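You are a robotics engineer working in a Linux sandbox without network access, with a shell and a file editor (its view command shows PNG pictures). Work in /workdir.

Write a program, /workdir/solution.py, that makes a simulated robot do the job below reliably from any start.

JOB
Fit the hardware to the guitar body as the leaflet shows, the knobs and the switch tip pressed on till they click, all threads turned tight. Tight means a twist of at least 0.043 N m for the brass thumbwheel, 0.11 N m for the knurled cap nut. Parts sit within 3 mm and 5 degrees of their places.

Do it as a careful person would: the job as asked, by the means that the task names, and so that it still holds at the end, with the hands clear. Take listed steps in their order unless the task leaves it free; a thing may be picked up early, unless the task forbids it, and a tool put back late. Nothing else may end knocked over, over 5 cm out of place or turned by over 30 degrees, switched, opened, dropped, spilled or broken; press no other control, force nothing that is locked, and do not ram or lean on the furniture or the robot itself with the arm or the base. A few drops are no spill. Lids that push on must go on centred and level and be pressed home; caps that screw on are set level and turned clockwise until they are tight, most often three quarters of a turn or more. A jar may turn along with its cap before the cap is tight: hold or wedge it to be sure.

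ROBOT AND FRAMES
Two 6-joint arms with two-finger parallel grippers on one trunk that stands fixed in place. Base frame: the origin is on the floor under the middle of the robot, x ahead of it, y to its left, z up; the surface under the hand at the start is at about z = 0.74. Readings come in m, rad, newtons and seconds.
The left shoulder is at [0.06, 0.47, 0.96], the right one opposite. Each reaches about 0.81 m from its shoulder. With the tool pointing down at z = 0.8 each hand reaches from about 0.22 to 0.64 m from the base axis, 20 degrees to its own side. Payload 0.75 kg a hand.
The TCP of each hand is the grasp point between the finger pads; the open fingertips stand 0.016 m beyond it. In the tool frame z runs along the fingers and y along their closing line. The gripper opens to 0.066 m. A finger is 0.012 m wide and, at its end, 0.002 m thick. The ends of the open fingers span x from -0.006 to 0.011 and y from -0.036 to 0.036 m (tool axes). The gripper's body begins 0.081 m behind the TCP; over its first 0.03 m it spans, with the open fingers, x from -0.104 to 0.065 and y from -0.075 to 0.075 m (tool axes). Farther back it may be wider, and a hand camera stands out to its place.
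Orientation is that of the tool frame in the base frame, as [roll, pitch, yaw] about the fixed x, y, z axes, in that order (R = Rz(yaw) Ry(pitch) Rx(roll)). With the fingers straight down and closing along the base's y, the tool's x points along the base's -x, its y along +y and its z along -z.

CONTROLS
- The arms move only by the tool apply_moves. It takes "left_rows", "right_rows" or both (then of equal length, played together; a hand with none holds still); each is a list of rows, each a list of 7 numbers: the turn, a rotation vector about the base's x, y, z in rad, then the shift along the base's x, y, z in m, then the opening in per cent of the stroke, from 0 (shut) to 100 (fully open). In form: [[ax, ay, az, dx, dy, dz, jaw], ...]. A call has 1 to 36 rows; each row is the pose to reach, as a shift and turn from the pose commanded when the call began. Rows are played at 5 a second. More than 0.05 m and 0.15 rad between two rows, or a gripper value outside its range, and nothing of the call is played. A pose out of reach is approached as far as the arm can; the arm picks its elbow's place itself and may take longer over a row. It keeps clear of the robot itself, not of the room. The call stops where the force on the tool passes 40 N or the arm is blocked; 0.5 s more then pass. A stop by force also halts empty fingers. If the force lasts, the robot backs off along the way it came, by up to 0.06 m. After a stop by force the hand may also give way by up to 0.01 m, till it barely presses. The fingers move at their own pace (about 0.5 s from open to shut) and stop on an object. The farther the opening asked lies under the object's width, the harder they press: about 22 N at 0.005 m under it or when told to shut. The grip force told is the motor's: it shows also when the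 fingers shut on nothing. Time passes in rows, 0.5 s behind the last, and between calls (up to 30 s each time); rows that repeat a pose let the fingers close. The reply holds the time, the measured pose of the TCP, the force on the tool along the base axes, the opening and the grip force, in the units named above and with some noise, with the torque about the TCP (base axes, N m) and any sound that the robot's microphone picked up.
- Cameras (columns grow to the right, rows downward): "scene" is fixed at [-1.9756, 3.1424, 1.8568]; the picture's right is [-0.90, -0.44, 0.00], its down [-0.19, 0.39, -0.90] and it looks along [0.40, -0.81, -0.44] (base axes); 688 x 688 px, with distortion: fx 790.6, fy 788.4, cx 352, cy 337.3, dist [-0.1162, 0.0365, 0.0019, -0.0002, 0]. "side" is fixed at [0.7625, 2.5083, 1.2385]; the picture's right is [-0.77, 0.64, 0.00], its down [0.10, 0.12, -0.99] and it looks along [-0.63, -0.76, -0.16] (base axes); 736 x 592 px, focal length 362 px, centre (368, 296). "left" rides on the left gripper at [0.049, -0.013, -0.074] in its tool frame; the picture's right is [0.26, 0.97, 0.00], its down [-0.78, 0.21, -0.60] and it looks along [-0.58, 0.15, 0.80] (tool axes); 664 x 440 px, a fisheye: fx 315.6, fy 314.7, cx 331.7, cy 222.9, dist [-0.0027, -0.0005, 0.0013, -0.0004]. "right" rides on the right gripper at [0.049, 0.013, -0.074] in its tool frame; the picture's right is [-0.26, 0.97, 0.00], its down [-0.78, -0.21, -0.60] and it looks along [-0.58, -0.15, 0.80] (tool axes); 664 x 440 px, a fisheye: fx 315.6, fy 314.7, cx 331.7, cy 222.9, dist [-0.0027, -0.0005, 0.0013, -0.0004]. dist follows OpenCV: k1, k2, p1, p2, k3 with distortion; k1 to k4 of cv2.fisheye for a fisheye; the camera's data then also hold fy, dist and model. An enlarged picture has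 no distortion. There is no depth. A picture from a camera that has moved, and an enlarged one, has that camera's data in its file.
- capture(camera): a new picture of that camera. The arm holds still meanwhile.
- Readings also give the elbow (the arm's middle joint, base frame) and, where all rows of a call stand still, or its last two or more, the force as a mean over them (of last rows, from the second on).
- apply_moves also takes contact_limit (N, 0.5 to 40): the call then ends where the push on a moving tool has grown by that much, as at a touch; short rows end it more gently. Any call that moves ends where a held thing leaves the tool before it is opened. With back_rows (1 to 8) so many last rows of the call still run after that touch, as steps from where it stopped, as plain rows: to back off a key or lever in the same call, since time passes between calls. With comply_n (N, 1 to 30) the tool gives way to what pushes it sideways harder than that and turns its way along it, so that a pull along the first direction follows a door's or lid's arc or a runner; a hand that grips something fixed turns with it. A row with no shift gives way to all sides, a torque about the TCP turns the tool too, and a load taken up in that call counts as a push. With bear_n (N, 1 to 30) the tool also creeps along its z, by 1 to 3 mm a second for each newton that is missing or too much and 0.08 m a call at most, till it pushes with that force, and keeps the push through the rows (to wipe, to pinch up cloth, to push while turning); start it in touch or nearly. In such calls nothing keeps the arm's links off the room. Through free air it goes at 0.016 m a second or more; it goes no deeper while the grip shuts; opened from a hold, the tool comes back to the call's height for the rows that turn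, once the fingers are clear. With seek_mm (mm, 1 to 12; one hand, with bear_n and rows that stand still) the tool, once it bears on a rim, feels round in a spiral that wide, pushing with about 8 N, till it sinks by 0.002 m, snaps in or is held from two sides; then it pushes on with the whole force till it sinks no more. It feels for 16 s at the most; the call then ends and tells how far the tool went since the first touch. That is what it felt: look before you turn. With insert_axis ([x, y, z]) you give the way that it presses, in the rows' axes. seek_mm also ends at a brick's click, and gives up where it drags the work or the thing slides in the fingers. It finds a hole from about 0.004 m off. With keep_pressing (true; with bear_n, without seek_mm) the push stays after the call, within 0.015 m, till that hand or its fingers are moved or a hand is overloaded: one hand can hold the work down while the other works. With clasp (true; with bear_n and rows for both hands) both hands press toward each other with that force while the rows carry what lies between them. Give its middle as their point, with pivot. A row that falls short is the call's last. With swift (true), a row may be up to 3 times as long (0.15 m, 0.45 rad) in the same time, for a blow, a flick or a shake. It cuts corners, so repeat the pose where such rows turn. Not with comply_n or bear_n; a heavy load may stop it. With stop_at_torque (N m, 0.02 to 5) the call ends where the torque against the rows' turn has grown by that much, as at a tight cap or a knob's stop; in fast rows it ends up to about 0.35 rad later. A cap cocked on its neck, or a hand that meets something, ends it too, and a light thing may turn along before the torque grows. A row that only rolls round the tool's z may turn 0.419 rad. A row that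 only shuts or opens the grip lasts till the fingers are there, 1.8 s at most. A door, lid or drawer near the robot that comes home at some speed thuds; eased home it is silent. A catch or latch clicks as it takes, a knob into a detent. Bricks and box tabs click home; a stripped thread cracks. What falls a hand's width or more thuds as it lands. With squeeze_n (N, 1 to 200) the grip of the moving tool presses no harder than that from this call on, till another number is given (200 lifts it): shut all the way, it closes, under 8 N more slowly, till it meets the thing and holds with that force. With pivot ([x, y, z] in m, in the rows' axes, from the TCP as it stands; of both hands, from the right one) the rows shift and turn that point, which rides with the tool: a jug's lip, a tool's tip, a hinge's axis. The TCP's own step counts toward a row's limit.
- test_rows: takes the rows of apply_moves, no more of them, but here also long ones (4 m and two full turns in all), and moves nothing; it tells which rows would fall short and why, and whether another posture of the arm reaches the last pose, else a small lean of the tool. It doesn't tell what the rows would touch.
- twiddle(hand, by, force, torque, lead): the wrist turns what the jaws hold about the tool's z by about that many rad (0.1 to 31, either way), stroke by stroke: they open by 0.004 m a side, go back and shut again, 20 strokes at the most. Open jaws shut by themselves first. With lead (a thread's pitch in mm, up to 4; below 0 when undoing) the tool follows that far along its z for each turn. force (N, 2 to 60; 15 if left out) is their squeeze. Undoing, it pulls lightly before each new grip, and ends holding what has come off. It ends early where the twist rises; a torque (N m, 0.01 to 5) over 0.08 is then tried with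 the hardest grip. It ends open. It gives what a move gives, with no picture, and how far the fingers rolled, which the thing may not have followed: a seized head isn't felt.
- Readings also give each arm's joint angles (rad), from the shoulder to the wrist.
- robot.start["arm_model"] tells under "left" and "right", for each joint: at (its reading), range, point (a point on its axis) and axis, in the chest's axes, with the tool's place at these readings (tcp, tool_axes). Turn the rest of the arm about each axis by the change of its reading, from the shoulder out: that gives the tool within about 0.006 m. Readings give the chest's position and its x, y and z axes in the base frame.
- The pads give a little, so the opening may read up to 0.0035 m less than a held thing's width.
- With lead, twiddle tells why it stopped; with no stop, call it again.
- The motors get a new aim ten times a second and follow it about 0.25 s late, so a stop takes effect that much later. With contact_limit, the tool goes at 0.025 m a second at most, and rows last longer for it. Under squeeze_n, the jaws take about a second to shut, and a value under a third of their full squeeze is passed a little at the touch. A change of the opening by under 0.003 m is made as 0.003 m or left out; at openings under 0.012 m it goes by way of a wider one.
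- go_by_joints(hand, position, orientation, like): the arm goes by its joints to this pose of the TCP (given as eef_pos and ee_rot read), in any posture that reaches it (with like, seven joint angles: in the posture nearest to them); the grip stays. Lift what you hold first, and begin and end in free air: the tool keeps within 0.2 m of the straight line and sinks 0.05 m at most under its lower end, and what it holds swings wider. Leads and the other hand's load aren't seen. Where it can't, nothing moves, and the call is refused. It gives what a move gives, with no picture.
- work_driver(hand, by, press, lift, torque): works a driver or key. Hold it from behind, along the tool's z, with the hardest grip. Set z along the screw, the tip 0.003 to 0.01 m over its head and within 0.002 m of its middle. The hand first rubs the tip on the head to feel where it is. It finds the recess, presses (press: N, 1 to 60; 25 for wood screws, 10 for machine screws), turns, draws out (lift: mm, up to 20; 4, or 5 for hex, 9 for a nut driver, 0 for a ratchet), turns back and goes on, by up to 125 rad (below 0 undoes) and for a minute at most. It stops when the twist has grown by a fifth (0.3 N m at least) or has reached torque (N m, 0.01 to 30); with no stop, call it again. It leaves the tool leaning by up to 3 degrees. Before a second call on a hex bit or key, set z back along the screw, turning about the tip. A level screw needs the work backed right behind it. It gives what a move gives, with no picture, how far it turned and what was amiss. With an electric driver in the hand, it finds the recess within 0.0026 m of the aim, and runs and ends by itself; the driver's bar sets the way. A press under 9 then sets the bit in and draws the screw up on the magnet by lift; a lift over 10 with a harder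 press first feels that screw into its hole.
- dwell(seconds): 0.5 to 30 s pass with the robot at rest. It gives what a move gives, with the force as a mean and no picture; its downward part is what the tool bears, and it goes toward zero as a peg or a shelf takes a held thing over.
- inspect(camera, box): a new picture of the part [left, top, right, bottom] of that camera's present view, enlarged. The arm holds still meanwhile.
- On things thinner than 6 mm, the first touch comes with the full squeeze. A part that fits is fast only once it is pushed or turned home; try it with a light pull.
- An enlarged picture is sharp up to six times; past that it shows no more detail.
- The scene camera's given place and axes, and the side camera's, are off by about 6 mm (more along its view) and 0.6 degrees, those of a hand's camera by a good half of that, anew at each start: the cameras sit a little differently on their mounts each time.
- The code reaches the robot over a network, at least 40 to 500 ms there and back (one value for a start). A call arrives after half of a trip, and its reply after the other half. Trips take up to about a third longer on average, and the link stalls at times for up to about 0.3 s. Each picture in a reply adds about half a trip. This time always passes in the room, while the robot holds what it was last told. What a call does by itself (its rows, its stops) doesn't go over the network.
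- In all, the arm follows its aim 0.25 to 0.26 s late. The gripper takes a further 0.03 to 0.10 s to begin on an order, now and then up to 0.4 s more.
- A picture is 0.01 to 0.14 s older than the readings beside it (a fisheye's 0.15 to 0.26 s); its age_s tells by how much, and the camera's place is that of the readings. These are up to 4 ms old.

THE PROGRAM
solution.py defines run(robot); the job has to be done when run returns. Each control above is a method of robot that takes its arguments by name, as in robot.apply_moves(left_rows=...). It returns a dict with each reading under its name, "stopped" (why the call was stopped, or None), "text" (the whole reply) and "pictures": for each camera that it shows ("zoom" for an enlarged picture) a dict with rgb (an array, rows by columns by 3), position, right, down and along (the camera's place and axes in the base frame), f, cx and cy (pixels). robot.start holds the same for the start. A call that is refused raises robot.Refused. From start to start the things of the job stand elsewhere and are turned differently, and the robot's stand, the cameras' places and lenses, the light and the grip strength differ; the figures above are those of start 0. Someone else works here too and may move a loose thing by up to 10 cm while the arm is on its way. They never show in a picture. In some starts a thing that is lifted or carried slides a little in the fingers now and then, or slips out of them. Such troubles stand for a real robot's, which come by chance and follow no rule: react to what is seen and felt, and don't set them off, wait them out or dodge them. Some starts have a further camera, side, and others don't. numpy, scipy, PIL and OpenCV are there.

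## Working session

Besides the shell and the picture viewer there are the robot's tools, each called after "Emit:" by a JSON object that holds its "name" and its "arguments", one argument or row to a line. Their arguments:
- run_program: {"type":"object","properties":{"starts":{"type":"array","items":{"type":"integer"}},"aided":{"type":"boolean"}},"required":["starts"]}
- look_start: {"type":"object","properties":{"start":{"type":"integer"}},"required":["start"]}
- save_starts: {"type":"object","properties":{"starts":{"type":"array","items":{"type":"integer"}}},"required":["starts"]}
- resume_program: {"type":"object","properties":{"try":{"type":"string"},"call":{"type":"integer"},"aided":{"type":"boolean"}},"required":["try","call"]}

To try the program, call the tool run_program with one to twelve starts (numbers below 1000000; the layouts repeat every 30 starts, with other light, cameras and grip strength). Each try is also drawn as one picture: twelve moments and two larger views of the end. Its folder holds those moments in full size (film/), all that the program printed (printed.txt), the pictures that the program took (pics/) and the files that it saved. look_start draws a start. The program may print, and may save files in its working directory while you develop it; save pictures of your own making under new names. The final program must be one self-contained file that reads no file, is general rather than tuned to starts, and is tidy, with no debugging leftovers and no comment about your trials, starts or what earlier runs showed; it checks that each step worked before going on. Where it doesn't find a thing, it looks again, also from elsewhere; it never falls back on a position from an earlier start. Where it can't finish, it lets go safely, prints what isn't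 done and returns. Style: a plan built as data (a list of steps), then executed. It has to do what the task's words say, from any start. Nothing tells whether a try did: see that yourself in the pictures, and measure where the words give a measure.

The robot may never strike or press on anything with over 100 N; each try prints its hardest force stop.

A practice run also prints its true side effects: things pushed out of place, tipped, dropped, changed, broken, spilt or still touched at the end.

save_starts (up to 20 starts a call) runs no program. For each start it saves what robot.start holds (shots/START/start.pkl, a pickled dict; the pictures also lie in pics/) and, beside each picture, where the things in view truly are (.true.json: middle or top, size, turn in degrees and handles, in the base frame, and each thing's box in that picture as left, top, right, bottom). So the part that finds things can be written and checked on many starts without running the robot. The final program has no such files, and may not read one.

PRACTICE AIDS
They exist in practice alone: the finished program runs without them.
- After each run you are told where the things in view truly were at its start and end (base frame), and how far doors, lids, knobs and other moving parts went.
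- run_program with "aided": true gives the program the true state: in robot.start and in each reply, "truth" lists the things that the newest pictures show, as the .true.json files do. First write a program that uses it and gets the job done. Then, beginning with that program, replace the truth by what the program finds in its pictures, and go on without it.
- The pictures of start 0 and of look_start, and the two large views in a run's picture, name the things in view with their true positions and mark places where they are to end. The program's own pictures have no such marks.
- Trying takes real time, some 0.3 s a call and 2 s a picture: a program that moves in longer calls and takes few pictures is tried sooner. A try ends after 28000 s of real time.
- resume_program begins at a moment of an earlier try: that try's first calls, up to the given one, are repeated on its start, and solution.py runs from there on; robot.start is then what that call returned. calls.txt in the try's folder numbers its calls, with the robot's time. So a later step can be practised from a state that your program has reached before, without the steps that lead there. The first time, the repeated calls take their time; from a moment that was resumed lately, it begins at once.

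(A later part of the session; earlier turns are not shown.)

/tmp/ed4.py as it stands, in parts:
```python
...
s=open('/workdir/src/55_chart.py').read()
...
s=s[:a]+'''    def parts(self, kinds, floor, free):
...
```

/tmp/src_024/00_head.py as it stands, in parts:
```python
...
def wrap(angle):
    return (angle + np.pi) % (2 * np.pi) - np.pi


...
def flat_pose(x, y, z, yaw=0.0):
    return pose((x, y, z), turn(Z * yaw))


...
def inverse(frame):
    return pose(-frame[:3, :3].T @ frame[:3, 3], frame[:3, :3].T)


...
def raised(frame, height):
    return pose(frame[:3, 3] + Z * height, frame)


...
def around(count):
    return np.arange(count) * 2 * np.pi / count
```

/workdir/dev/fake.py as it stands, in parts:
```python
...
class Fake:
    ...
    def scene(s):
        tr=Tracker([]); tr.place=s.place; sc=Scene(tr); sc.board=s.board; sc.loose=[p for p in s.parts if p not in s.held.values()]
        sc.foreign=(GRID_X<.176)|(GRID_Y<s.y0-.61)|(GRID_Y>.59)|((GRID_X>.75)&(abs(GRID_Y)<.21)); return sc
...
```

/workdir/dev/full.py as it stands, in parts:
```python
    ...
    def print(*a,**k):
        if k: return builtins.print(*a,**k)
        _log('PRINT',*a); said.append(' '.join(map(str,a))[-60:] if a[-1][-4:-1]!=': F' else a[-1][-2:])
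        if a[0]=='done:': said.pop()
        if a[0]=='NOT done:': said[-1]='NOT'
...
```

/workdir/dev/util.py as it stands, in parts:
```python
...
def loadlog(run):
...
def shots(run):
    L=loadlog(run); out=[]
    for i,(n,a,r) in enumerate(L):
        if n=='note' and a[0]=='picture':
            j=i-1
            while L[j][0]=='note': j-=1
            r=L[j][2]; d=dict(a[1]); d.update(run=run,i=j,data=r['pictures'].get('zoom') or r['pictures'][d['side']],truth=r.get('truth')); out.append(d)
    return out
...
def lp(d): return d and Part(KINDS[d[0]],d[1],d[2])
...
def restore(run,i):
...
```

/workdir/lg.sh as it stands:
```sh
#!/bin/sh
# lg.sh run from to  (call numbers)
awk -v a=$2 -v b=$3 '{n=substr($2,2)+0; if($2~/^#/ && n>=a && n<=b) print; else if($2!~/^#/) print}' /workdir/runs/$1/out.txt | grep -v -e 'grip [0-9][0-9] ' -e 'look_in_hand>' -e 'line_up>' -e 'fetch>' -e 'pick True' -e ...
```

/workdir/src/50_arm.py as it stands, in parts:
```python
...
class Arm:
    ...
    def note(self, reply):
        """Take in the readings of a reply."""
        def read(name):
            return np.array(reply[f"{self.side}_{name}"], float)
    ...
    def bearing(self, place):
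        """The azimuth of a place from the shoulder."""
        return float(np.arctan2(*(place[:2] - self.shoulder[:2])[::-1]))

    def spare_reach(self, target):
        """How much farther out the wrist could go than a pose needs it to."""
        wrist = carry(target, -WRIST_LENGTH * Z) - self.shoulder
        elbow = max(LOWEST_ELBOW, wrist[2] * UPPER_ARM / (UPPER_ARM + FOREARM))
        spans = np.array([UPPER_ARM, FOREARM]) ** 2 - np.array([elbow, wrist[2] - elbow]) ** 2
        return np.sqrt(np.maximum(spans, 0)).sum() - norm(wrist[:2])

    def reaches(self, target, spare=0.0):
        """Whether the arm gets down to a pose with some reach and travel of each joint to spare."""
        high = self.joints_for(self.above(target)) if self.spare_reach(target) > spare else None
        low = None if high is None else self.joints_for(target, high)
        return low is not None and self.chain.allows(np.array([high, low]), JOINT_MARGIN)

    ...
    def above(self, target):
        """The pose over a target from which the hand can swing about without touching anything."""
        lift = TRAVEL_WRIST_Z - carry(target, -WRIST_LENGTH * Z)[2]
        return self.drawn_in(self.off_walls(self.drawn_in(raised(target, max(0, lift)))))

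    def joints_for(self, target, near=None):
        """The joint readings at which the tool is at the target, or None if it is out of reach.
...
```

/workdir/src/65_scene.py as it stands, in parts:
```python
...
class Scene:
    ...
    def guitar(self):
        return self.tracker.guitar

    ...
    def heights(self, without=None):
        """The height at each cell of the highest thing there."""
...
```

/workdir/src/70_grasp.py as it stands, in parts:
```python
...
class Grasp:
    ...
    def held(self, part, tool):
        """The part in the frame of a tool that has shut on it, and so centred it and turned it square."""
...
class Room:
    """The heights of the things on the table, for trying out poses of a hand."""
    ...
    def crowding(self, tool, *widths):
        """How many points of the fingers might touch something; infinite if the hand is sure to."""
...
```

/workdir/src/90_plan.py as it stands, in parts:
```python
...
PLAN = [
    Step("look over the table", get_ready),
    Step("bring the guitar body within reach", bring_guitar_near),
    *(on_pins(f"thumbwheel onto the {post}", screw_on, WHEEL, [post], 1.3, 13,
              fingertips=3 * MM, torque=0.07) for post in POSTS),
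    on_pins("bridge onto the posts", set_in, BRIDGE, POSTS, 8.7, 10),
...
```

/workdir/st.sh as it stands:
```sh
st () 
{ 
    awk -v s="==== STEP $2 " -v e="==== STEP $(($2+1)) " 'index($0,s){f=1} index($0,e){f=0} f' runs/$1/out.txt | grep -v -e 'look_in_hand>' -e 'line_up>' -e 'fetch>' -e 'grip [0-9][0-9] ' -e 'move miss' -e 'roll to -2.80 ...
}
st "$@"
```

```bash
cd /workdir; bash st.sh 025_start18 4 200 | head -70; echo; bash st.sh 025_start9 4 200 | head -150
```

```text
 475.3 #261 ==== STEP 4 bridge onto the posts
 475.3 #261 UPSET 2
 475.3 #261 examine> bridge [458. 282. 744.5] tilt 0 head 174 m0.70 None
 484.9 #266 examine bridge [459.7 280.4 745.1] tilt 0 head 172 m1.38 | err [ 5.7 0.4 -1.9] ttilt 0 tyaw -98.0
 484.9 #266 restage> 
 484.9 #266 pick> left bridge lean 0 twist 180 off 0
 496.8 #271 grip 0 -> F [-0.6 0.7 -0.5] w 12.9 
 498.6 #273 look_in_hand [ 3.2 -0.1 16.2] rot [0.1 0.3 0. ] m1.35
 498.6 #273 pick True
 498.6 #273 put_down> 
 513.7 #281 examine> bridge [393.2 512.4 769.6] tilt 62 head 141 m1.35 None
 550.7 #293 examine bridge [402.9 532.8 747. ] tilt 90 head 141 m0.59 | err [1.9 3.8 0. ] ttilt 90 tyaw 37.0
 550.7 #293 restage> 
 550.7 #293 UPSET failed the bridge can't be moved
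 550.7 #293 examine> bridge [402.9 532.8 747. ] tilt 90 head 141 m0.59 None
 598.3 #305 examine bridge [405.9 530.3 747.4] tilt 91 head 140 m0.71 | err [4.9 1.3 0.4] ttilt 90 tyaw 37.0
 598.3 #305 restage> 
 598.3 #305 pick> left bridge lean -25 twist 180 off 0
 620.8 #314 grip 0 -> F [ 0.6 -0.1 0.1] w 12.9 
 622.6 #316 look_in_hand [ 2.4 -5.4 14.5] rot [88.5 -1.3 0. ] m0.88
 622.6 #316 pick True
 622.6 #316 put_down> 
 638.9 #324 examine> bridge [444. 501.9 768.1] tilt 44 head 69 m0.88 None
 638.9 #324 PRINT bridge onto the posts: a joint of the left arm is at its end
 638.9 #324 recover> 
 647.5 #329 study_guitar> 
 647.5 #329 PRINT bridge onto the posts: a joint of the left arm is at its end
 647.5 #329 recover> 
 654.4 #334 study_guitar> 
 654.4 #334 PRINT bridge onto the posts: a joint of the left arm is at its end
 654.4 #334 recover> 
 661.4 #339 study_guitar> 
 661.4 #339 PRINT bridge onto the posts: a joint of the left arm is at its end
 661.4 #339 recover> 
 663.8 #341 PRINT bridge onto the posts: a joint of the left arm is at its end
 663.8 #341 recover> 
 666.2 #343 PRINT bridge onto the posts: a joint of the left arm is at its end
 667.3 #344 PRINT NOT done: bridge onto the posts
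 667.3 #344 PRINT NOT done: tailpiece onto the studs
 667.3 #344 PRINT NOT done: cream pickup into the neck cavity
 667.3 #344 PRINT NOT done: black pickup into the bridge cavity

1022.5 #588 ==== STEP 4 bridge onto the posts
1022.5 #588 UPSET 2
1022.5 #588 examine> bridge [456. 270. 744.5] tilt 0 head 18 m0.73 None
1030.9 #593 examine bridge [457.9 270.8 744.7] tilt 0 head 17 m1.37 | err [-0.1 1.8 -2.3] ttilt 0 tyaw -73.0
1030.9 #593 restage> 
1030.9 #593 pick> left bridge lean 0 twist 0 off 0
1040.2 #597 grip 0 -> F [2.1 0.3 0.5] w 13.1 
1041.8 #599 look_in_hand [ 3.4 0. 15.5] rot [0. 0.7 0. ] m1.31
1041.8 #599 pick True
1041.8 #599 put_down> 
1054.3 #607 examine> bridge [430.1 400.1 769.5] tilt 62 head -11 m1.31 None
1083.6 #619 examine bridge [433.9 411.5 745.5] tilt 0 head -10 m1.42 | err [-0.1 2.5 -1.5] ttilt 0 tyaw -100.0
1083.6 #619 restage> 
1083.6 #619 pick> left bridge lean 0 twist 0 off 0
1108.1 #627 grip 0 -> F [ 0.8 -0.2 0.7] w 13.1 
1109.7 #629 look_in_hand [ 4.4 0.1 16.7] rot [0.1 0.3 0. ] m1.34
1109.7 #629 pick True
1109.7 #629 put_down> 
1122.4 #637 survey> 
1139.5 #654 update cream pickup 562 276 m0.88; black pickup 552 418 m0.84; tailpiece 674 416 m0.96; bridge 430 398 m0.83; knob 596 -262 m0.90; knob 638 -408 m0.86; cap nut 586 -322 m0.81; cap nut 638 
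1139.5 #654 UPSET over
1139.5 #654 examine> bridge [430. 398. 744.5] tilt 0 head 174 m0.83 lean 15 twist 180 off 0
1150.4 #657 examine bridge [429.7 399.9 744.7] tilt 1 head 172 m1.40 | err [-0.3 2.9 -2.3] ttilt 0 tyaw -98.0
1150.4 #657 pick> left bridge lean -8 twist 180 off 0
1165.4 #667 grip 0 -> F [ 0.6 -0.5 -1.8] w 13.1 
1167.0 #669 look_in_hand [ 2.1 0.1 16.7] rot [ 0.2 -8. 0. ] m1.36
1167.0 #669 pick True
1167.0 #669 insert> 
1167.0 #669 PRINT bridge onto the posts: the bridge sits badly in the fingers
1167.0 #669 recover> 
1168.4 #670 put_down> 
1176.6 #676 study_guitar> 
1180.9 #680 glance_at_guitar [-0.1 -0.2 -0.3] [ 0. -0. -0.] place [398.9 -30.6] 328.8 true [400. -32.9] -32
1184.3 #683 glance_at_guitar [0.8 0.6 0.1] [ 0.1 -0. 0.1] place [399.7 -30.7] 328.7 true [400. -32.9] -32
1184.3 #683 survey> 
1198.3 #698 update cream pickup 562 276 m0.88; black pickup 552 418 m0.84; tailpiece 674 416 m0.96; bridge 430 400 m1.36; knob 596 -262 m0.90; knob 638 -408 m0.86; cap nut 586 -322 m0.81; cap nut 638 
1198.3 #698 look_if_left_on> 
1209.3 #702 glance_at_guitar [-0. 0.8 -0.5] [ 0. -0.1 0. ] place [399.4 -30. ] 328.7 true [400. -32.9] -32
1209.3 #703 seen_at_seat inf | true off [-202.9 429.3] foot -42 tilt 0
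1214.4 #707 glance_at_guitar [-0.4 -0.3 -0.6] [-0.1 -0.1 -0. ] place [399.3 -30. ] 328.7 true [400. -32.9] -32
1214.4 #708 seen_at_seat inf | true off [-202.9 429.3] foot -42 tilt 0
1220.8 #712 glance_at_guitar [ 1.1 0.2 -0.1] [ 0.1 -0.2 -0.1] place [399.3 -29.9] 328.7 true [400. -32.9] -32
1220.8 #713 seen_at_seat inf | true off [-202.9 429.3] foot -42 tilt 0
1220.8 #713 examine> bridge [374.7 -71.7 796.5] tilt 0 head -31 m1.00 None
1227.4 #717 examine None
1227.4 #717 examine> bridge [429.6 400.5 744.9] tilt 0 head 170 m1.36 lean 15 twist 180 off 0
1247.2 #721 examine bridge [428.6 400.7 744.7] tilt 0 head 170 m1.30 | err [-1.4 2.7 -2.3] ttilt 0 tyaw -101.0
1247.2 #721 pick> left bridge lean 15 twist 180 off 0
1254.3 #725 grip 0 -> F [-0.7 1.2 0.4] w 13.1 
1255.7 #726 PRINT bridge onto the posts: the bridge slipped out of the fingers
1255.7 #726 recover> 
1260.8 #730 study_guitar> 
1265.0 #734 glance_at_guitar [-0.4 0.1 -0. ] [ 0.1 0. -0. ] place [398.8 -30. ] 328.8 true [400. -32.9] -32
1268.3 #737 glance_at_guitar [1. 0.3 0.3] [ 0.1 -0.1 0.1] place [399.2 -30. ] 328.7 true [400. -32.9] -32
1268.3 #737 survey> 
1282.2 #752 update cream pickup 562 276 m0.88; black pickup 552 418 m0.84; tailpiece 674 416 m0.96; bridge 426 402 m0.80; knob 596 -262 m0.90; knob 638 -408 m0.86; cap nut 586 -322 m0.81; cap nut 638 
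1282.2 #752 look_if_left_on> 
1291.8 #756 glance_at_guitar [ 0.1 0.5 -0.2] [ 0.1 -0. 0. ] place [399.1 -29.7] 328.8 true [400. -32.9] -32
1291.8 #757 seen_at_seat inf | true off [-203.9 431. ] foot -42 tilt 0
1296.8 #761 glance_at_guitar [-0.7 -0.1 -0.6] [ 0. -0. -0.1] place [398.9 -29.7] 328.7 true [400. -32.9] -32
1296.8 #762 seen_at_seat inf | true off [-203.9 431. ] foot -42 tilt 0
1303.1 #766 glance_at_guitar [ 1.3 0.2 -0.2] [ 0.1 -0.1 -0.1] place [399. -29.6] 328.7 true [400. -32.9] -32
1303.1 #767 seen_at_seat inf | true off [-203.9 431. ] foot -42 tilt 0
1303.1 #767 examine> bridge [374.3 -71.1 796.5] tilt 0 head -31 m1.00 None
1309.5 #771 examine None
1309.5 #771 examine> bridge [426. 402. 744.5] tilt 0 head 0 m0.80 lean 15 twist 0 off 0
1330.2 #775 examine bridge [427.9 403.3 744.4] tilt 1 head -2 m1.40 | err [-2.1 3.3 -2.6] ttilt 0 tyaw -93.0
1330.2 #775 pick> left bridge lean -8 twist 0 off 0
1342.1 #783 grip 0 -> F [ 0.4 0.2 -0.1] w 13.1 
1343.7 #785 look_in_hand [ 1.8 0.1 16.7] rot [ 0.2 -7.6 0. ] m1.34
1343.7 #785 pick True
1343.7 #785 insert> 
1343.7 #785 PRINT bridge onto the posts: the bridge sits badly in the fingers
1343.7 #785 recover> 
1345.1 #786 put_down> 
1353.5 #792 study_guitar> 
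1357.9 #796 glance_at_guitar [-0.4 0.1 -0.2] [ 0.1 0.1 -0. ] place [398.7 -29.9] 328.7 true [400. -32.9] -32
1361.2 #799 glance_at_guitar [0.7 0.4 0.1] [ 0.1 -0. 0.1] place [399. -29.8] 328.7 true [400. -32.9] -32
1361.2 #799 survey> 
1375.1 #814 update cream pickup 562 276 m0.88; black pickup 552 418 m0.84; tailpiece 674 416 m0.96; bridge 430 400 m1.34; knob 596 -262 m0.90; knob 638 -408 m0.86; cap nut 586 -322 m0.81; cap nut 638 
1375.1 #814 look_if_left_on> 
1384.8 #818 glance_at_guitar [-0. 0.6 -0.2] [0.1 0. 0. ] place [399. -29.5] 328.7 true [400. -32.9] -32
1384.8 #819 seen_at_seat inf | true off [-202. 429.8] foot -42 tilt 0
1390.0 #823 glance_at_guitar [-0.5 -0.5 -0.1] [-0.1 0. 0.1] place [398.9 -29.7] 328.7 true [400. -32.9] -32
1390.0 #824 seen_at_seat inf | true off [-202. 429.8] foot -42 tilt 0
1396.5 #828 glance_at_guitar [ 1.1 0.4 -0.5] [ 0.1 -0.1 -0.2] place [399.1 -29.6] 328.7 true [400. -32.9] -32
1396.5 #829 seen_at_seat inf | true off [-202. 429.8] foot -42 tilt 0
1396.5 #829 examine> bridge [374.1 -70.8 796.5] tilt 0 head -31 m1.00 None
1402.8 #833 examine None
1402.8 #833 examine> bridge [429.8 399.8 745.1] tilt 0 head -11 m1.34 lean 15 twist 0 off 0
1422.0 #837 examine bridge [429.2 400.1 744.3] tilt 1 head -11 m1.37 | err [-1.8 2.1 -2.7] ttilt 0 tyaw -101.0
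1422.0 #837 pick> left bridge lean -8 twist 0 off 0
1434.6 #845 grip 0 -> F [0.3 0.4 0.3] w 13.1 
1436.0 #846 PRINT bridge onto the posts: the bridge slipped out of the fingers
1436.0 #846 recover> 
1441.1 #850 study_guitar> 
1445.0 #854 glance_at_guitar [-0.3 -0.1 -0.1] [ 0. 0. -0.1] place [398.5 -29.8] 328.7 true [400. -32.9] -32
1448.3 #857 glance_at_guitar [0.7 0.6 0.1] [0.1 0. 0.1] place [398.9 -29.8] 328.7 true [400. -32.9] -32
1448.3 #857 survey> 
1462.1 #872 update cream pickup 562 276 m0.88; black pickup 552 418 m0.84; tailpiece 674 416 m0.96; bridge 428 400 m0.86; knob 596 -262 m0.90; knob 638 -408 m0.86; cap nut 586 -322 m0.81; cap nut 638 
1462.1 #872 look_if_left_on> 
1471.1 #876 glance_at_guitar [ 0.3 0.6 -0.2] [0.1 0. 0. ] place [399. -29.4] 328.7 true [400. -32.9] -32
1471.1 #877 seen_at_seat inf | true off [-202. 429.8] foot -42 tilt 0
1476.1 #881 glance_at_guitar [-0.5 -0.5 -0.1] [-0.1 -0. 0. ] place [398.9 -29.6] 328.7 true [400. -32.9] -32
1476.1 #882 seen_at_seat inf | true off [-202. 429.8] foot -42 tilt 0
1481.8 #886 glance_at_guitar [1.3 0.2 0.2] [ 0.1 -0.1 -0.1] place [399.2 -29.6] 328.7 true [400. -32.9] -32
1481.8 #887 seen_at_seat inf | true off [-202. 429.8] foot -42 tilt 0
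1481.8 #887 examine> bridge [374. -70.8 796.5] tilt 0 head -31 m1.00 None
1488.0 #891 examine None
1488.0 #891 examine> bridge [428. 400. 744.5] tilt 0 head 168 m0.86 lean 15 twist 180 off 0
1505.2 #895 examine bridge [429.3 401.1 744.1] tilt 1 head 168 m1.35 | err [-1.7 3.1 -2.9] ttilt 0 tyaw -102.0
1505.2 #895 pick> left bridge lean -8 twist 180 off 0
1518.7 #904 grip 0 -> F [ 2.3 -0.4 -0.1] w 13.1 
1520.3 #906 look_in_hand [ 2.2 0.1 17.5] rot [ 0.2 -7.8 0. ] m1.36
1520.3 #906 pick True
1520.3 #906 insert> 
1520.3 #906 PRINT bridge onto the posts: the bridge sits badly in the fingers
1520.3 #906 recover> 
1521.8 #907 put_down> 
1530.6 #913 study_guitar> 
1534.7 #917 glance_at_guitar [-0.4 0. -0. ] [ 0.1 0. -0. ] place [398.8 -29.8] 328.7 true [400. -32.9] -32
1538.0 #920 glance_at_guitar [ 0.4 0.3 -0.1] [ 0.1 -0. 0. ] place [399. -29.7] 328.7 true [400. -32.9] -32
1538.0 #920 survey> 
1551.8 #935 update cream pickup 562 276 m0.88; black pickup 552 418 m0.84; tailpiece 674 416 m0.96; bridge 431 399 m1.36; knob 596 -262 m0.90; knob 638 -408 m0.86; cap nut 586 -322 m0.81; cap nut 638 
1551.8 #935 look_if_left_on> 
1561.6 #939 glance_at_guitar [-0.2 0.6 -0.1] [ 0.1 0.1 -0. ] place [399. -29.5] 328.7 true [400. -32.9] -32
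1561.6 #940 seen_at_seat inf | true off [-199.8 430. ] foot -42 tilt 0
1567.0 #944 glance_at_guitar [-0.4 -0.5 -0.7] [-0.1 -0. 0. ] place [398.8 -29.6] 328.7 true [400. -32.9] -32
1567.0 #945 seen_at_seat inf | true off [-199.8 430. ] foot -42 tilt 0
1573.3 #949 glance_at_guitar [1.2 0.2 0.1] [ 0.1 -0.1 -0.2] place [399. -29.6] 328.7 true [400. -32.9] -32
1573.3 #950 seen_at_seat inf | true off [-199.8 430. ] foot -42 tilt 0
1573.3 #950 examine> bridge [374.1 -70.8 796.5] tilt 0 head -31 m1.00 None
1579.7 #954 examine None
1579.7 #954 examine> bridge [431. 399. 745.1] tilt 0 head 169 m1.36 lean -8 twist 180 off 0
1600.2 #958 examine bridge [431.3 399.3 744.8] tilt 0 head 169 m1.42 | err [-1.7 2.3 -2.2] ttilt 0 tyaw -101.0
1600.2 #958 pick> left bridge lean -8 twist 180 off 0
1608.1 #962 grip 0 -> F [ 0.5 -0.7 0.7] w 13.1 
1609.7 #964 look_in_hand [ 1.5 0.1 16.5] rot [ 0.2 -8.2 0. ] m1.36
1609.7 #964 pick True
1609.7 #964 insert> 
1609.7 #964 PRINT bridge onto the posts: the bridge sits badly in the fingers
1609.7 #964 put_down> 
1620.2 #972 PRINT NOT done: bridge onto the posts
1620.2 #972 PRINT NOT done: tailpiece onto the studs
1620.2 #972 PRINT NOT done: cream pickup into the neck cavity
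1620.2 #972 PRINT NOT done: black pickup into the bridge cavity
```

```bash
cd /workdir; cat > t70.py <<'EOF'
exec(open('dev/util.py').read())
run='025_start18'; b=restore(run,4); L=[x for x in loadlog(run) if x[0]!='note']
a=b.arms['left']; print(a.chain.limits.T)
for c in range(316,345):
    r=L[c][2]
    if 'left_eef_pos' in r:
        a.note(r); e=a.joints_for(a.above(a.tool),a.joints); print(c,L[c][0],a.tool[:3,3],a.joints,'->',a.above(a.tool)[:3,3],e)
run='025_start9'; b=restore(run,4); L=[x for x in loadlog(run) if x[0]!='note']; a=b.arms['left']; a.note(L[668][2])
S=[s for s in shots(run) if s['call']==669][0]; held=lp(S['held']); room=Room(b.scene.heights()); seat=b.tracker.guitar@PLAN[4].seat
for d in (0,.001,-.001):
  for spin in around(2):
    tool=seat@flat_pose(d,0,0,spin)@inverse(held.frame); w=.0138
    print(spin,a.spare_reach(raised(tool,.015)),room.crowding(raised(tool,.002),w,w+.008),abs(wrap(np.arctan2(-tool[0, 1], tool[1, 1]) - a.bearing(seat[:3, 3]))),a.reaches(tool),a.joints_for(tool))
EOF
python3 t70.py; grep -a -e PRINT -e UPSET -e 'examine ' -e 'pick>' runs/025_start17/out.txt | cut -c1-170 | head -120
```

```text
[[-3.054 -1.815  0.035 -3.054 -1.833 -3.054]
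 [ 3.054  1.222  3.107  3.054  2.199  3.054]]
317 apply_moves [0.417 0.461 0.908] [ 0.172  0.329  1.709 -0.265  1.483 -0.493] -> [0.417 0.461 0.908] [ 0.172  0.328  1.708 -0.265  1.486 -0.494]
318 go_by_joints [0.435 0.463 0.96 ] [ 0.219 -0.248  2.442 -1.225  0.361 -0.548] -> [0.435 0.463 0.96 ] [ 0.219 -0.248  2.442 -1.225  0.361 -0.548]
319 apply_moves [0.433 0.499 0.794] [ 0.061  0.357  2.58   0.316 -0.658 -2.095] -> [0.434 0.464 0.959] [ 0.216 -0.247  2.445 -1.228  0.36  -0.535]
320 apply_moves [0.434 0.497 0.777] [ 0.066  0.44   2.567  0.28  -0.728 -2.056] -> [0.435 0.465 0.96 ] [ 0.203 -0.249  2.447 -1.235  0.341 -0.544]
321 apply_moves [0.433 0.497 0.776] [ 0.066  0.441  2.567  0.281 -0.724 -2.056] -> [0.434 0.465 0.959] [ 0.203 -0.249  2.447 -1.221  0.343 -0.557]
322 apply_moves [0.434 0.497 0.777] [ 0.066  0.44   2.566  0.283 -0.727 -2.057] -> [0.435 0.466 0.959] [ 0.203 -0.248  2.447 -1.233  0.343 -0.544]
323 apply_moves [0.407 0.492 0.781] [ 0.101  0.413  2.662  0.298 -0.801 -2.03 ] -> [0.41  0.462 0.961] [ 0.247 -0.334  2.523 -1.242  0.38  -0.512]
324 apply_moves [0.407 0.492 0.812] [ 0.097  0.259  2.687  0.336 -0.69  -2.093] -> [0.409 0.462 0.962] [ 0.244 -0.342  2.53   1.876 -0.372 -3.635]
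325 apply_moves [0.407 0.492 0.813] [ 0.1    0.258  2.686  0.343 -0.69  -2.097] -> [0.41  0.462 0.962] [ 0.247 -0.341  2.529  1.871 -0.376 -3.629]
326 apply_moves [0.407 0.492 0.813] [ 0.1    0.257  2.687  0.343 -0.69  -2.097] -> [0.409 0.462 0.962] [ 0.247 -0.342  2.529  1.872 -0.375 -3.629]
327 apply_moves [0.38  0.486 0.816] [ 0.152  0.221  2.782  0.375 -0.758 -2.072] -> [0.383 0.463 0.964] [ 0.276 -0.447  2.61   1.897 -0.405 -3.643]
328 apply_moves [0.379 0.486 0.847] [ 0.153  0.04   2.789  0.471 -0.614 -2.192] -> [0.383 0.464 0.966] [ 0.278 -0.452  2.614  1.873 -0.407 -3.618]
329 apply_moves [0.379 0.486 0.848] [ 0.152  0.033  2.79   0.472 -0.605 -2.197] -> [0.382 0.464 0.965] [ 0.277 -0.453  2.614  1.88  -0.405 -3.625]
330 apply_moves [0.379 0.487 0.849] [ 0.154  0.029  2.79   0.483 -0.607 -2.199] -> [0.382 0.465 0.966] [ 0.279 -0.454  2.615  1.871 -0.411 -3.61 ]
331 apply_moves [0.379 0.487 0.849] [ 0.154  0.029  2.79   0.484 -0.607 -2.199] -> [0.382 0.465 0.966] [ 0.277 -0.455  2.615  1.873 -0.41  -3.611]
332 apply_moves [0.352 0.48  0.851] [ 0.237 -0.025  2.879  0.564 -0.662 -2.2  ] -> [0.355 0.469 0.968] [ 0.306 -0.579  2.693  1.932 -0.451 -3.664]
333 apply_moves [0.352 0.48  0.881] [ 0.238 -0.217  2.864  0.766 -0.513 -2.434] -> [0.354 0.469 0.969] [ 0.308 -0.585  2.697  1.917 -0.453 -3.644]
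334 apply_moves [0.353 0.48  0.882] [ 0.236 -0.219  2.865  0.76  -0.515 -2.429] -> [0.355 0.47  0.97 ] [ 0.306 -0.586  2.697  1.908 -0.451 -3.635]
335 apply_moves [0.353 0.48  0.882] [ 0.238 -0.22   2.864  0.763 -0.515 -2.432] -> [0.355 0.469 0.97 ] [ 0.308 -0.586  2.697  1.907 -0.451 -3.634]
336 apply_moves [0.353 0.48  0.882] [ 0.238 -0.22   2.864  0.763 -0.515 -2.432] -> [0.355 0.469 0.97 ] [ 0.308 -0.586  2.697  1.907 -0.451 -3.634]
337 apply_moves [0.326 0.473 0.885] [ 0.354 -0.321  2.942  0.953 -0.55  -2.532] -> [0.326 0.471 0.971] [ 0.366 -0.727  2.766  2.007 -0.529 -3.715]
338 apply_moves [0.324 0.472 0.914] [ 0.357 -0.514  2.905  1.324 -0.462 -2.96 ] -> [0.325 0.47  0.972] [ 0.372 -0.739  2.771  2.005 -0.528 -3.716]
339 apply_moves [0.324 0.472 0.914] [ 0.355 -0.517  2.905  1.324 -0.456 -2.966] -> [0.325 0.47  0.972] [ 0.369 -0.74   2.772  2.01  -0.523 -3.724]
340 apply_moves [0.324 0.472 0.914] [ 0.346 -0.517  2.904  1.321 -0.447 -2.971] -> [0.325 0.47  0.971] [ 0.361 -0.739  2.771  2.019 -0.514 -3.739]
341 apply_moves [0.324 0.472 0.914] [ 0.346 -0.517  2.904  1.321 -0.447 -2.971] -> [0.325 0.47  0.971] [ 0.361 -0.739  2.771  2.019 -0.514 -3.739]
342 apply_moves [0.324 0.472 0.914] [ 0.346 -0.517  2.904  1.321 -0.447 -2.971] -> [0.325 0.47  0.971] [ 0.361 -0.739  2.771  2.019 -0.514 -3.739]
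343 apply_moves [0.324 0.472 0.914] [ 0.347 -0.518  2.904  1.322 -0.447 -2.971] -> [0.325 0.47  0.971] [ 0.362 -0.739  2.771  2.019 -0.514 -3.74 ]
344 go_by_joints [0.324 0.472 0.914] [ 0.347 -0.518  2.904  1.322 -0.447 -2.971] -> [0.325 0.47  0.971] [ 0.362 -0.739  2.771  2.019 -0.514 -3.74 ]
0.0 0.006010669706361993 0.0 2.6456521053154054 True [ 1.057  1.119  0.553 -0.019  1.327 -2.643]
3.141592653589793 -0.05299792479627474 0.0 0.4959405482743877 False None
0.0 0.005144021284756439 0.0 2.6456521053154054 True [ 1.056  1.127  0.536 -0.019  1.335 -2.645]
3.141592653589793 -0.053888956097647545 0.0 0.4959405482743877 False None
0.0 0.006876899335443332 0.0 2.6456521053154054 True [ 1.058  1.11   0.569 -0.019  1.319 -2.642]
3.141592653589793 -0.052107208884507594 0.0 0.4959405482743877 False None
  78.0 #60  PRINT done: look over the table
  97.8 #67  examine cream pickup [330.7 136.8 753.7] tilt 0 head 158 m1.21 | err [4.7 0.8 0.7] ttilt 0 tyaw -112.0
  97.8 #67    pick> left cream pickup lean 0 twist 180 off 0
 160.9 #100  PRINT done: bring the guitar body within reach
 160.9 #100  UPSET 2
 166.0 #103  examine thumbwheel [ 392.5 -346.2  760. ] tilt 0 head 0 m1.03 | err [5.5 2.8 1. ] ttilt 0 tyaw 111.0
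 166.0 #103    pick> right thumbwheel lean 0 twist 15 off 0
 228.5 #126  examine thumbwheel [ 377.1 -305.7  759.4] tilt 0 head 0 m1.01 | err [6.1 1.3 0.4] ttilt 0 tyaw 111.0
 228.5 #126    pick> right thumbwheel lean 0 twist 30 off 0
 280.5 #161  UPSET over
 290.6 #164    examine thumbwheel [ 463.5 -455.8  743.6] tilt 1 head 0 m1.03 | err [5.5 1.2 0.6] ttilt 0 tyaw 23.0
 290.6 #164    pick> right thumbwheel lean 0 twist 0 off 0
 424.8 #229  PRINT done: thumbwheel onto the near post
 432.1 #233    examine thumbwheel [ 519.9 -441.4  743.6] tilt 0 head 0 m1.08 | err [4.9 1.6 0.6] ttilt 0 tyaw 71.0
 432.1 #233    pick> right thumbwheel lean 0 twist 0 off 0
 547.5 #292  PRINT done: thumbwheel onto the far post
 547.5 #292  UPSET 1
 557.3 #297  examine bridge [680.3 270.4 743.2] tilt 0 head 125 m1.35 | err [ 3.3  2.4 -3.8] ttilt 0 tyaw 35.0
 557.3 #297    pick> left bridge lean 22 twist 180 off 8
 576.4 #308  UPSET failed there is no room for the bridge
 618.3 #334    examine tailpiece [532.1 266.1 744.9] tilt 1 head 172 m1.12 | err [ 4.1  1.1 -2.1] ttilt 0 tyaw -98.0
 638.2 #342    examine bridge [684.  279.8 745.7] tilt 90 head 116 m0.75 | err [ 1.   2.8 -1.3] ttilt 90 tyaw -177.0
 638.2 #342      pick> left bridge lean 36 twist 180 off 0
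 718.6 #373    examine bridge [437.  504.7 745.8] tilt 91 head 168 m0.63 | err [ 5.  -0.3 -1.2] ttilt 90 tyaw -118.0
 718.6 #373      pick> left bridge lean 0 twist 180 off 0
 808.2 #404    examine bridge [444.8 514.8 742.3] tilt 90 head 50 m0.68 | err [ 3.8  5.8 -4.7] ttilt 90 tyaw 140.0
 808.2 #404      pick> left bridge lean 29 twist 0 off 0
 863.8 #432    examine None
 909.5 #450    examine bridge [522.3 458.9 746.5] tilt 93 head 63 m0.88 | err [ 6.3  0.9 -0.5] ttilt 90 tyaw 153.0
 909.5 #450      pick> left bridge lean 0 twist 0 off 0
 982.0 #481    examine bridge [442.  507.9 746.1] tilt 90 head 51 m0.65 | err [ 6.   0.9 -0.9] ttilt 90 tyaw 141.0
 982.0 #481      pick> left bridge lean 0 twist 0 off 0
1050.2 #512    examine bridge [444.3 507.2 745.3] tilt 91 head 51 m0.78 | err [ 6.3  0.2 -1.7] ttilt 90 tyaw 139.0
1050.2 #512      pick> left bridge lean 8 twist 0 off 0
1117.0 #542    examine bridge [452.6 510.7 745.5] tilt 93 head -64 m0.69 | err [ 3.6  1.7 -1.5] ttilt 90 tyaw 26.0
1117.0 #542      pick> left bridge lean 8 twist 0 off 0
1162.0 #565    examine None
1187.5 #574    examine bridge [388.3 454.9 744.3] tilt 0 head 147 m1.22 | err [ 5.3  1.9 -2.7] ttilt 0 tyaw -122.0
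1187.5 #574    pick> left bridge lean 8 twist 180 off 0
1216.6 #596  PRINT done: bridge onto the posts
1216.6 #596  UPSET 1
1224.0 #600  examine tailpiece [532.2 266.  745.4] tilt 1 head 172 m1.33 | err [ 4.2  1.  -1.6] ttilt 0 tyaw -98.0
1224.0 #600    pick> left tailpiece lean 0 twist 180 off 0
1276.9 #633  UPSET over
1313.9 #644    examine tailpiece [503.3 498.9 748.1] tilt 96 head 67 m0.54 | err [ 6.3  0.9 -0.9] ttilt 90 tyaw -22.0
1313.9 #644      pick> left tailpiece lean 0 twist 0 off 0
1397.0 #676    examine tailpiece [448.7 517.1 744.1] tilt 86 head 52 m0.53 | err [ 6.7  4.1 -4.9] ttilt 90 tyaw -38.0
1397.0 #676      pick> left tailpiece lean 15 twist 0 off 0
1480.4 #707    examine None
1533.6 #725    examine tailpiece [457.1 503.5 747.6] tilt 92 head 74 m0.57 | err [ 6.1  1.5 -1.4] ttilt 90 tyaw -14.0
1533.6 #725      pick> left tailpiece lean 0 twist 0 off 0
1612.0 #755    examine tailpiece [465.6 505.2 745.9] tilt 94 head 68 m0.60 | err [ 7.6  2.2 -3.1] ttilt 90 tyaw -17.0
1612.0 #755      pick> left tailpiece lean 0 twist 0 off 0
1678.4 #785    examine tailpiece [452.3 507.2 744.3] tilt 1 head 53 m1.00 | err [ 5.3  1.2 -2.7] ttilt 0 tyaw 143.0
1678.4 #785    pick> left tailpiece lean 15 twist 0 off 0
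1721.5 #814  PRINT done: tailpiece onto the studs
1729.8 #818    examine cream pickup [430.4 399.8 752.5] tilt 0 head 169 m1.28 | err [ 5.4  1.8 -0.5] ttilt 0 tyaw -101.0
1729.8 #818    pick> left cream pickup lean 0 twist 180 off 0
1760.1 #842  PRINT done: cream pickup into the neck cavity
1801.2 #867    examine black pickup [379.3 270.1 752.2] tilt 0 head 157 m0.97 | err [ 6.3  0.1 -0.8] ttilt 0 tyaw -113.0
1801.2 #867    pick> left black pickup lean 8 twist 180 off 0
1846.0 #897  PRINT done: black pickup into the bridge cavity
```

```bash
cd /workdir; ./lg.sh 025_start17 100 166 200; python3 - <<'EOF'
exec(open('dev/util.py').read())
for s in shots('025_start17'):
    if 100<s['call']<165: print(s['call'],s['tag'],[(t['centre'],t['tilt']) for t in s['truth'] or [] if 'wheel' in t['name']])
EOF
grep -a -e PRINT -e UPSET -e 'examine ' -e 'pick>' runs/025_start15/out.txt | cut -c1-170 | head -60;  grep -a -e PRINT -e UPSET -e 'examine ' -e 'pick>' runs/025_start9/out.txt | cut -c1-170 | head -30
```

```text
#100 glance_at_guitar [0.4 0.2 0.7] [ 0.1 -0.1 -0.1] place [394.6 -22.6] 325.8 true [390.4 -25.6] -34
#100 PRINT done: bring the guitar body within reach
#100 ==== STEP 2 thumbwheel onto the near post
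#100 UPSET 2
#100 examine> thumbwheel [ 394. -348. 753.7] tilt 0 head 0 m0.71 None
#103 examine thumbwheel [ 392.5 -346.2 760. ] tilt 0 head 0 m1.03 | err [5.5 2.8 1. ] ttilt 0 tyaw 111.0
#103 restage> 
#103 pick> right thumbwheel lean 0 twist 15 off 0
#109 move miss [0.2 0.2 1. ] z 790.8 F [0.5 0.6 0.8]
#110 move miss [-0.1 1. -0.6] z 772.8 F [ 1.8 -0.2 1.2]
#111 grip 0 -> F [-1.7 0.4 -1.9]
#112 move miss [-0.6 -0.5 -0.8] z 813.5 F [ 0.8 -0.5 -3. ]
#113 look_in_hand [2.4 0.2 8.9] rot [-77.9 161.3 0. ] m0.83
#113 put_down> 
#114 move miss [ 0.8 0.6 -1.2] z 891.3 F [ 0.6 0.7 -1.4]
#117 move miss [-0.2 1.1 -0.4] z 790.1 F [-1.2 0.8 2.2]
#118 move miss [-0.5 0.7 -2.2] z 775.9 F [-1.6 0.8 1.4]
#122 examine> thumbwheel [ 376. -306. 753.7] tilt 0 head 0 m0.75 None
#126 examine thumbwheel [ 377.1 -305.7 759.4] tilt 0 head 0 m1.01 | err [6.1 1.3 0.4] ttilt 0 tyaw 111.0
#126 restage> 
#126 pick> right thumbwheel lean 0 twist 30 off 0
#132 move miss [0.8 1.2 2.2] z 789.2 F [-0.7 0.3 0.5]
#133 move miss [0.3 0.8 0.2] z 771.5 F [0.7 0.8 0.6]
#134 grip 0 -> F [ 1.5 -0.3 0.8]
#135 move miss [ 0.1 0.5 -1.3] z 812.7 F [ 0.5 0. -2.7]
#136 look_in_hand [ 1.5 0.2 15.9] rot [-1.3 -0.8 0. ] m0.96
#136 put_down> 
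#137 move miss [-2.1 -1.1 -0.1] z 890.1 F [ 0.7 0.4 -1.7]
#139 move miss [-1.7 -1.1 -1.3] z 780.5 F [-3.9 -1.3 2.4]
#140 move miss [-2.3 -0.9 -2.4] z 765.7 F [-2.4 -0.2 2.2]
#144 survey> 
#161 update bridge 680 270 m0.83; knob 658 -418 m0.86; knob 586 -262 m0.87; thumbwheel 462 -454 m0.74; thumbwheel 518 -440 m0.72; switch tip 660 -250 m0.83; cap nut 616 -424 m0.82; cap nut 426 -354 m0
#161 UPSET over
#161 examine> thumbwheel [ 462. -454. 743.7] tilt 0 head 0 m0.74 lean 0 twist 0 off 0
#164 examine thumbwheel [ 463.5 -455.8 743.6] tilt 1 head 0 m1.03 | err [5.5 1.2 0.6] ttilt 0 tyaw 23.0
#164 pick> right thumbwheel lean 0 twist 0 off 0
#166 move miss [-0.6 -0.5 -0.1] z 775.6 F [-2.7 -0.3 2.1]
103 close_picture [([0.371, -0.307, 0.759], 0), ([0.387, -0.349, 0.759], 0)]
107 close_picture [([0.371, -0.307, 0.759], 0), ([0.387, -0.349, 0.759], 0)]
113 look_in_hand [([0.371, -0.307, 0.759], 0), ([0.387, -0.35, 0.8], 2)]
126 close_picture [([0.371, -0.307, 0.759], 0), ([0.458, -0.457, 0.743], 0)]
130 close_picture [([0.371, -0.307, 0.759], 0), ([0.458, -0.457, 0.743], 0)]
136 look_in_hand [([0.371, -0.308, 0.801], 3), ([0.458, -0.457, 0.743], 0)]
149 wide_picture [([0.515, -0.443, 0.743], 0), ([0.458, -0.457, 0.743], 0)]
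152 wide_picture [([0.515, -0.443, 0.743], 0), ([0.458, -0.457, 0.743], 0)]
155 wide_picture [([0.515, -0.443, 0.743], 0), ([0.458, -0.457, 0.743], 0)]
158 wide_picture [([0.515, -0.443, 0.743], 0)]
161 wide_picture [([0.515, -0.443, 0.743], 0), ([0.458, -0.457, 0.743], 0)]
164 close_picture [([0.515, -0.443, 0.743], 0), ([0.458, -0.457, 0.743], 0)]
  68.9 #60  PRINT done: look over the table
 114.6 #84  PRINT done: bring the guitar body within reach
 118.6 #87    examine thumbwheel [ 511.4 -314.8  759.5] tilt 1 head 0 m1.10 | err [8.4 6.2 0.5] ttilt 0 tyaw 99.0
 118.6 #87    pick> right thumbwheel lean 0 twist 15 off 0
 231.2 #149  PRINT done: thumbwheel onto the near post
 236.7 #153    examine thumbwheel [ 502.8 -270.7  759.7] tilt 1 head 0 m1.11 | err [7.8 6.3 0.7] ttilt 0 tyaw 99.0
 236.7 #153    pick> right thumbwheel lean 0 twist 30 off 0
 345.5 #212  PRINT done: thumbwheel onto the far post
 345.5 #212  UPSET 1
 354.0 #217  examine bridge [722.6 260.9 742.2] tilt 0 head 162 m1.32 | err [ 1.6  9.9 -4.8] ttilt 0 tyaw -109.0
 354.0 #217  UPSET failed the bridge can't be moved
 365.9 #219    examine bridge [722.9 261.  743. ] tilt 0 head 162 m1.30 | err [ 1.9 10.  -4. ] ttilt 0 tyaw -109.0
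 365.9 #219    pick> left bridge lean 29 twist 180 off 8
 399.9 #246  PRINT done: bridge onto the posts
 399.9 #246  UPSET 2
 406.7 #250  examine tailpiece [445.6 354.8 744.3] tilt 0 head 33 m1.32 | err [ 2.6  4.8 -2.7] ttilt 0 tyaw 123.0
 406.7 #250    pick> left tailpiece lean 0 twist 0 off 0
 464.9 #277  examine tailpiece [469.6 411.2 743.9] tilt 3 head -9 m1.15 | err [ 1.6  6.2 -3.1] ttilt 0 tyaw 81.0
 464.9 #277    pick> left tailpiece lean 0 twist 0 off 0
 482.7 #286  UPSET failed the tailpiece slipped out of the fingers
 515.1 #312    examine tailpiece [467.8 412.4 744.6] tilt 1 head 175 m1.42 | err [ 0.8  5.4 -2.4] ttilt 0 tyaw 85.0
 515.1 #312    pick> left tailpiece lean 15 twist 180 off 0
 545.4 #335  PRINT done: tailpiece onto the studs
 545.4 #335  UPSET 1
 552.9 #339  examine cream pickup [348.  417.8 752.5] tilt 0 head 103 m1.40 | err [ 2.   4.8 -0.5] ttilt 0 tyaw 13.0
 552.9 #339    pick> left cream pickup lean 0 twist 180 off 0
 596.2 #372  UPSET over
 603.3 #375    examine cream pickup [434.3 419.9 752.1] tilt 0 head 167 m1.38 | err [ 1.3  5.9 -0.9] ttilt 0 tyaw 77.0
 603.3 #375    pick> left cream pickup lean 0 twist 180 off 0
 630.8 #400  PRINT done: cream pickup into the neck cavity
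 636.5 #404    examine black pickup [644.3 347.4 749.5] tilt 0 head 148 m1.00 | err [ 2.3  8.4 -3.5] ttilt 0 tyaw 58.0
 636.5 #404    pick> left black pickup lean 8 twist 180 off 0
 650.5 #411  PRINT black pickup into the bridge cavity: the black pickup slipped out of the fingers
 735.0 #464      examine None
 751.5 #468    examine black pickup [653.6 357.  749.7] tilt 1 head 136 m0.89 | err [ 1.6  9.  -3.3] ttilt 0 tyaw 45.0
 751.5 #468    pick> left black pickup lean 8 twist 180 off 0
 781.5 #490  PRINT done: black pickup into the bridge cavity
  66.9 #60  PRINT done: look over the table
 111.9 #82  PRINT done: bring the guitar body within reach
 116.0 #85    examine thumbwheel [ 440.6 -337.1  760.4] tilt 0 head 0 m1.04 | err [2.6 3.9 1.4] ttilt 0 tyaw 87.0
 116.0 #85    pick> right thumbwheel lean 0 twist 15 off 0
 224.0 #144  PRINT done: thumbwheel onto the near post
 229.7 #148    examine thumbwheel [ 441.7 -292.5  760.1] tilt 1 head 0 m1.05 | err [1.7 3.5 1.1] ttilt 0 tyaw 87.0
 229.7 #148    pick> right thumbwheel lean 0 twist 30 off 0
 244.5 #159  PRINT thumbwheel onto the far post: the thumbwheel slipped out of the fingers
 296.4 #203      examine None
 304.5 #207    examine thumbwheel [ 450.6 -316.3  753.7] tilt 1 head 0 m0.96 | err [2.6 2.7 0.7] ttilt 180 tyaw -10.0
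 304.5 #207    pick> right thumbwheel lean 0 twist 60 off 0
 695.0 #371  PRINT thumbwheel onto the far post: the thumbwheel is not home
 735.7 #404    examine thumbwheel [398.7 -83.4 786.7] tilt 180 head 0 m0.96 | err [-0.3  2.6 -0.3] ttilt 180 tyaw -70.0
 735.7 #404      pick> right thumbwheel lean 43 twist 45 off 0
 764.0 #419  PRINT thumbwheel onto the far post: the thumbwheel slipped out of the fingers
 817.5 #465      examine None
 835.8 #477    examine thumbwheel [ 368.2 -107.8  790.1] tilt 89 head 78 m0.90 | err [ 1.2  3.2 -1.9] ttilt 90 tyaw -13.0
 835.8 #477      pick> right thumbwheel lean 0 twist 0 off 0
 879.0 #506    examine thumbwheel [ 422.3 -463.7  747.9] tilt 91 head -137 m0.89 | err [ 4.3  2.3 -2.1] ttilt 90 tyaw 133.0
 879.0 #506      pick> right thumbwheel lean 43 twist 165 off 0
 912.8 #528    examine thumbwheel [ 420.6 -464.3  743.3] tilt 1 head 0 m1.03 | err [2.6 2.7 0.3] ttilt 0 tyaw 45.0
 912.8 #528    pick> right thumbwheel lean 0 twist 0 off 0
1022.5 #588  PRINT done: thumbwheel onto the far post
1022.5 #588  UPSET 2
1030.9 #593  examine bridge [457.9 270.8 744.7] tilt 0 head 17 m1.37 | err [-0.1  1.8 -2.3] ttilt 0 tyaw -73.0
1030.9 #593    pick> left bridge lean 0 twist 0 off 0
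1083.6 #619  examine bridge [433.9 411.5 745.5] tilt 0 head -10 m1.42 | err [-0.1  2.5 -1.5] ttilt 0 tyaw -100.0
1083.6 #619    pick> left bridge lean 0 twist 0 off 0
1139.5 #654  UPSET over
1150.4 #657    examine bridge [429.7 399.9 744.7] tilt 1 head 172 m1.40 | err [-0.3  2.9 -2.3] ttilt 0 tyaw -98.0
```

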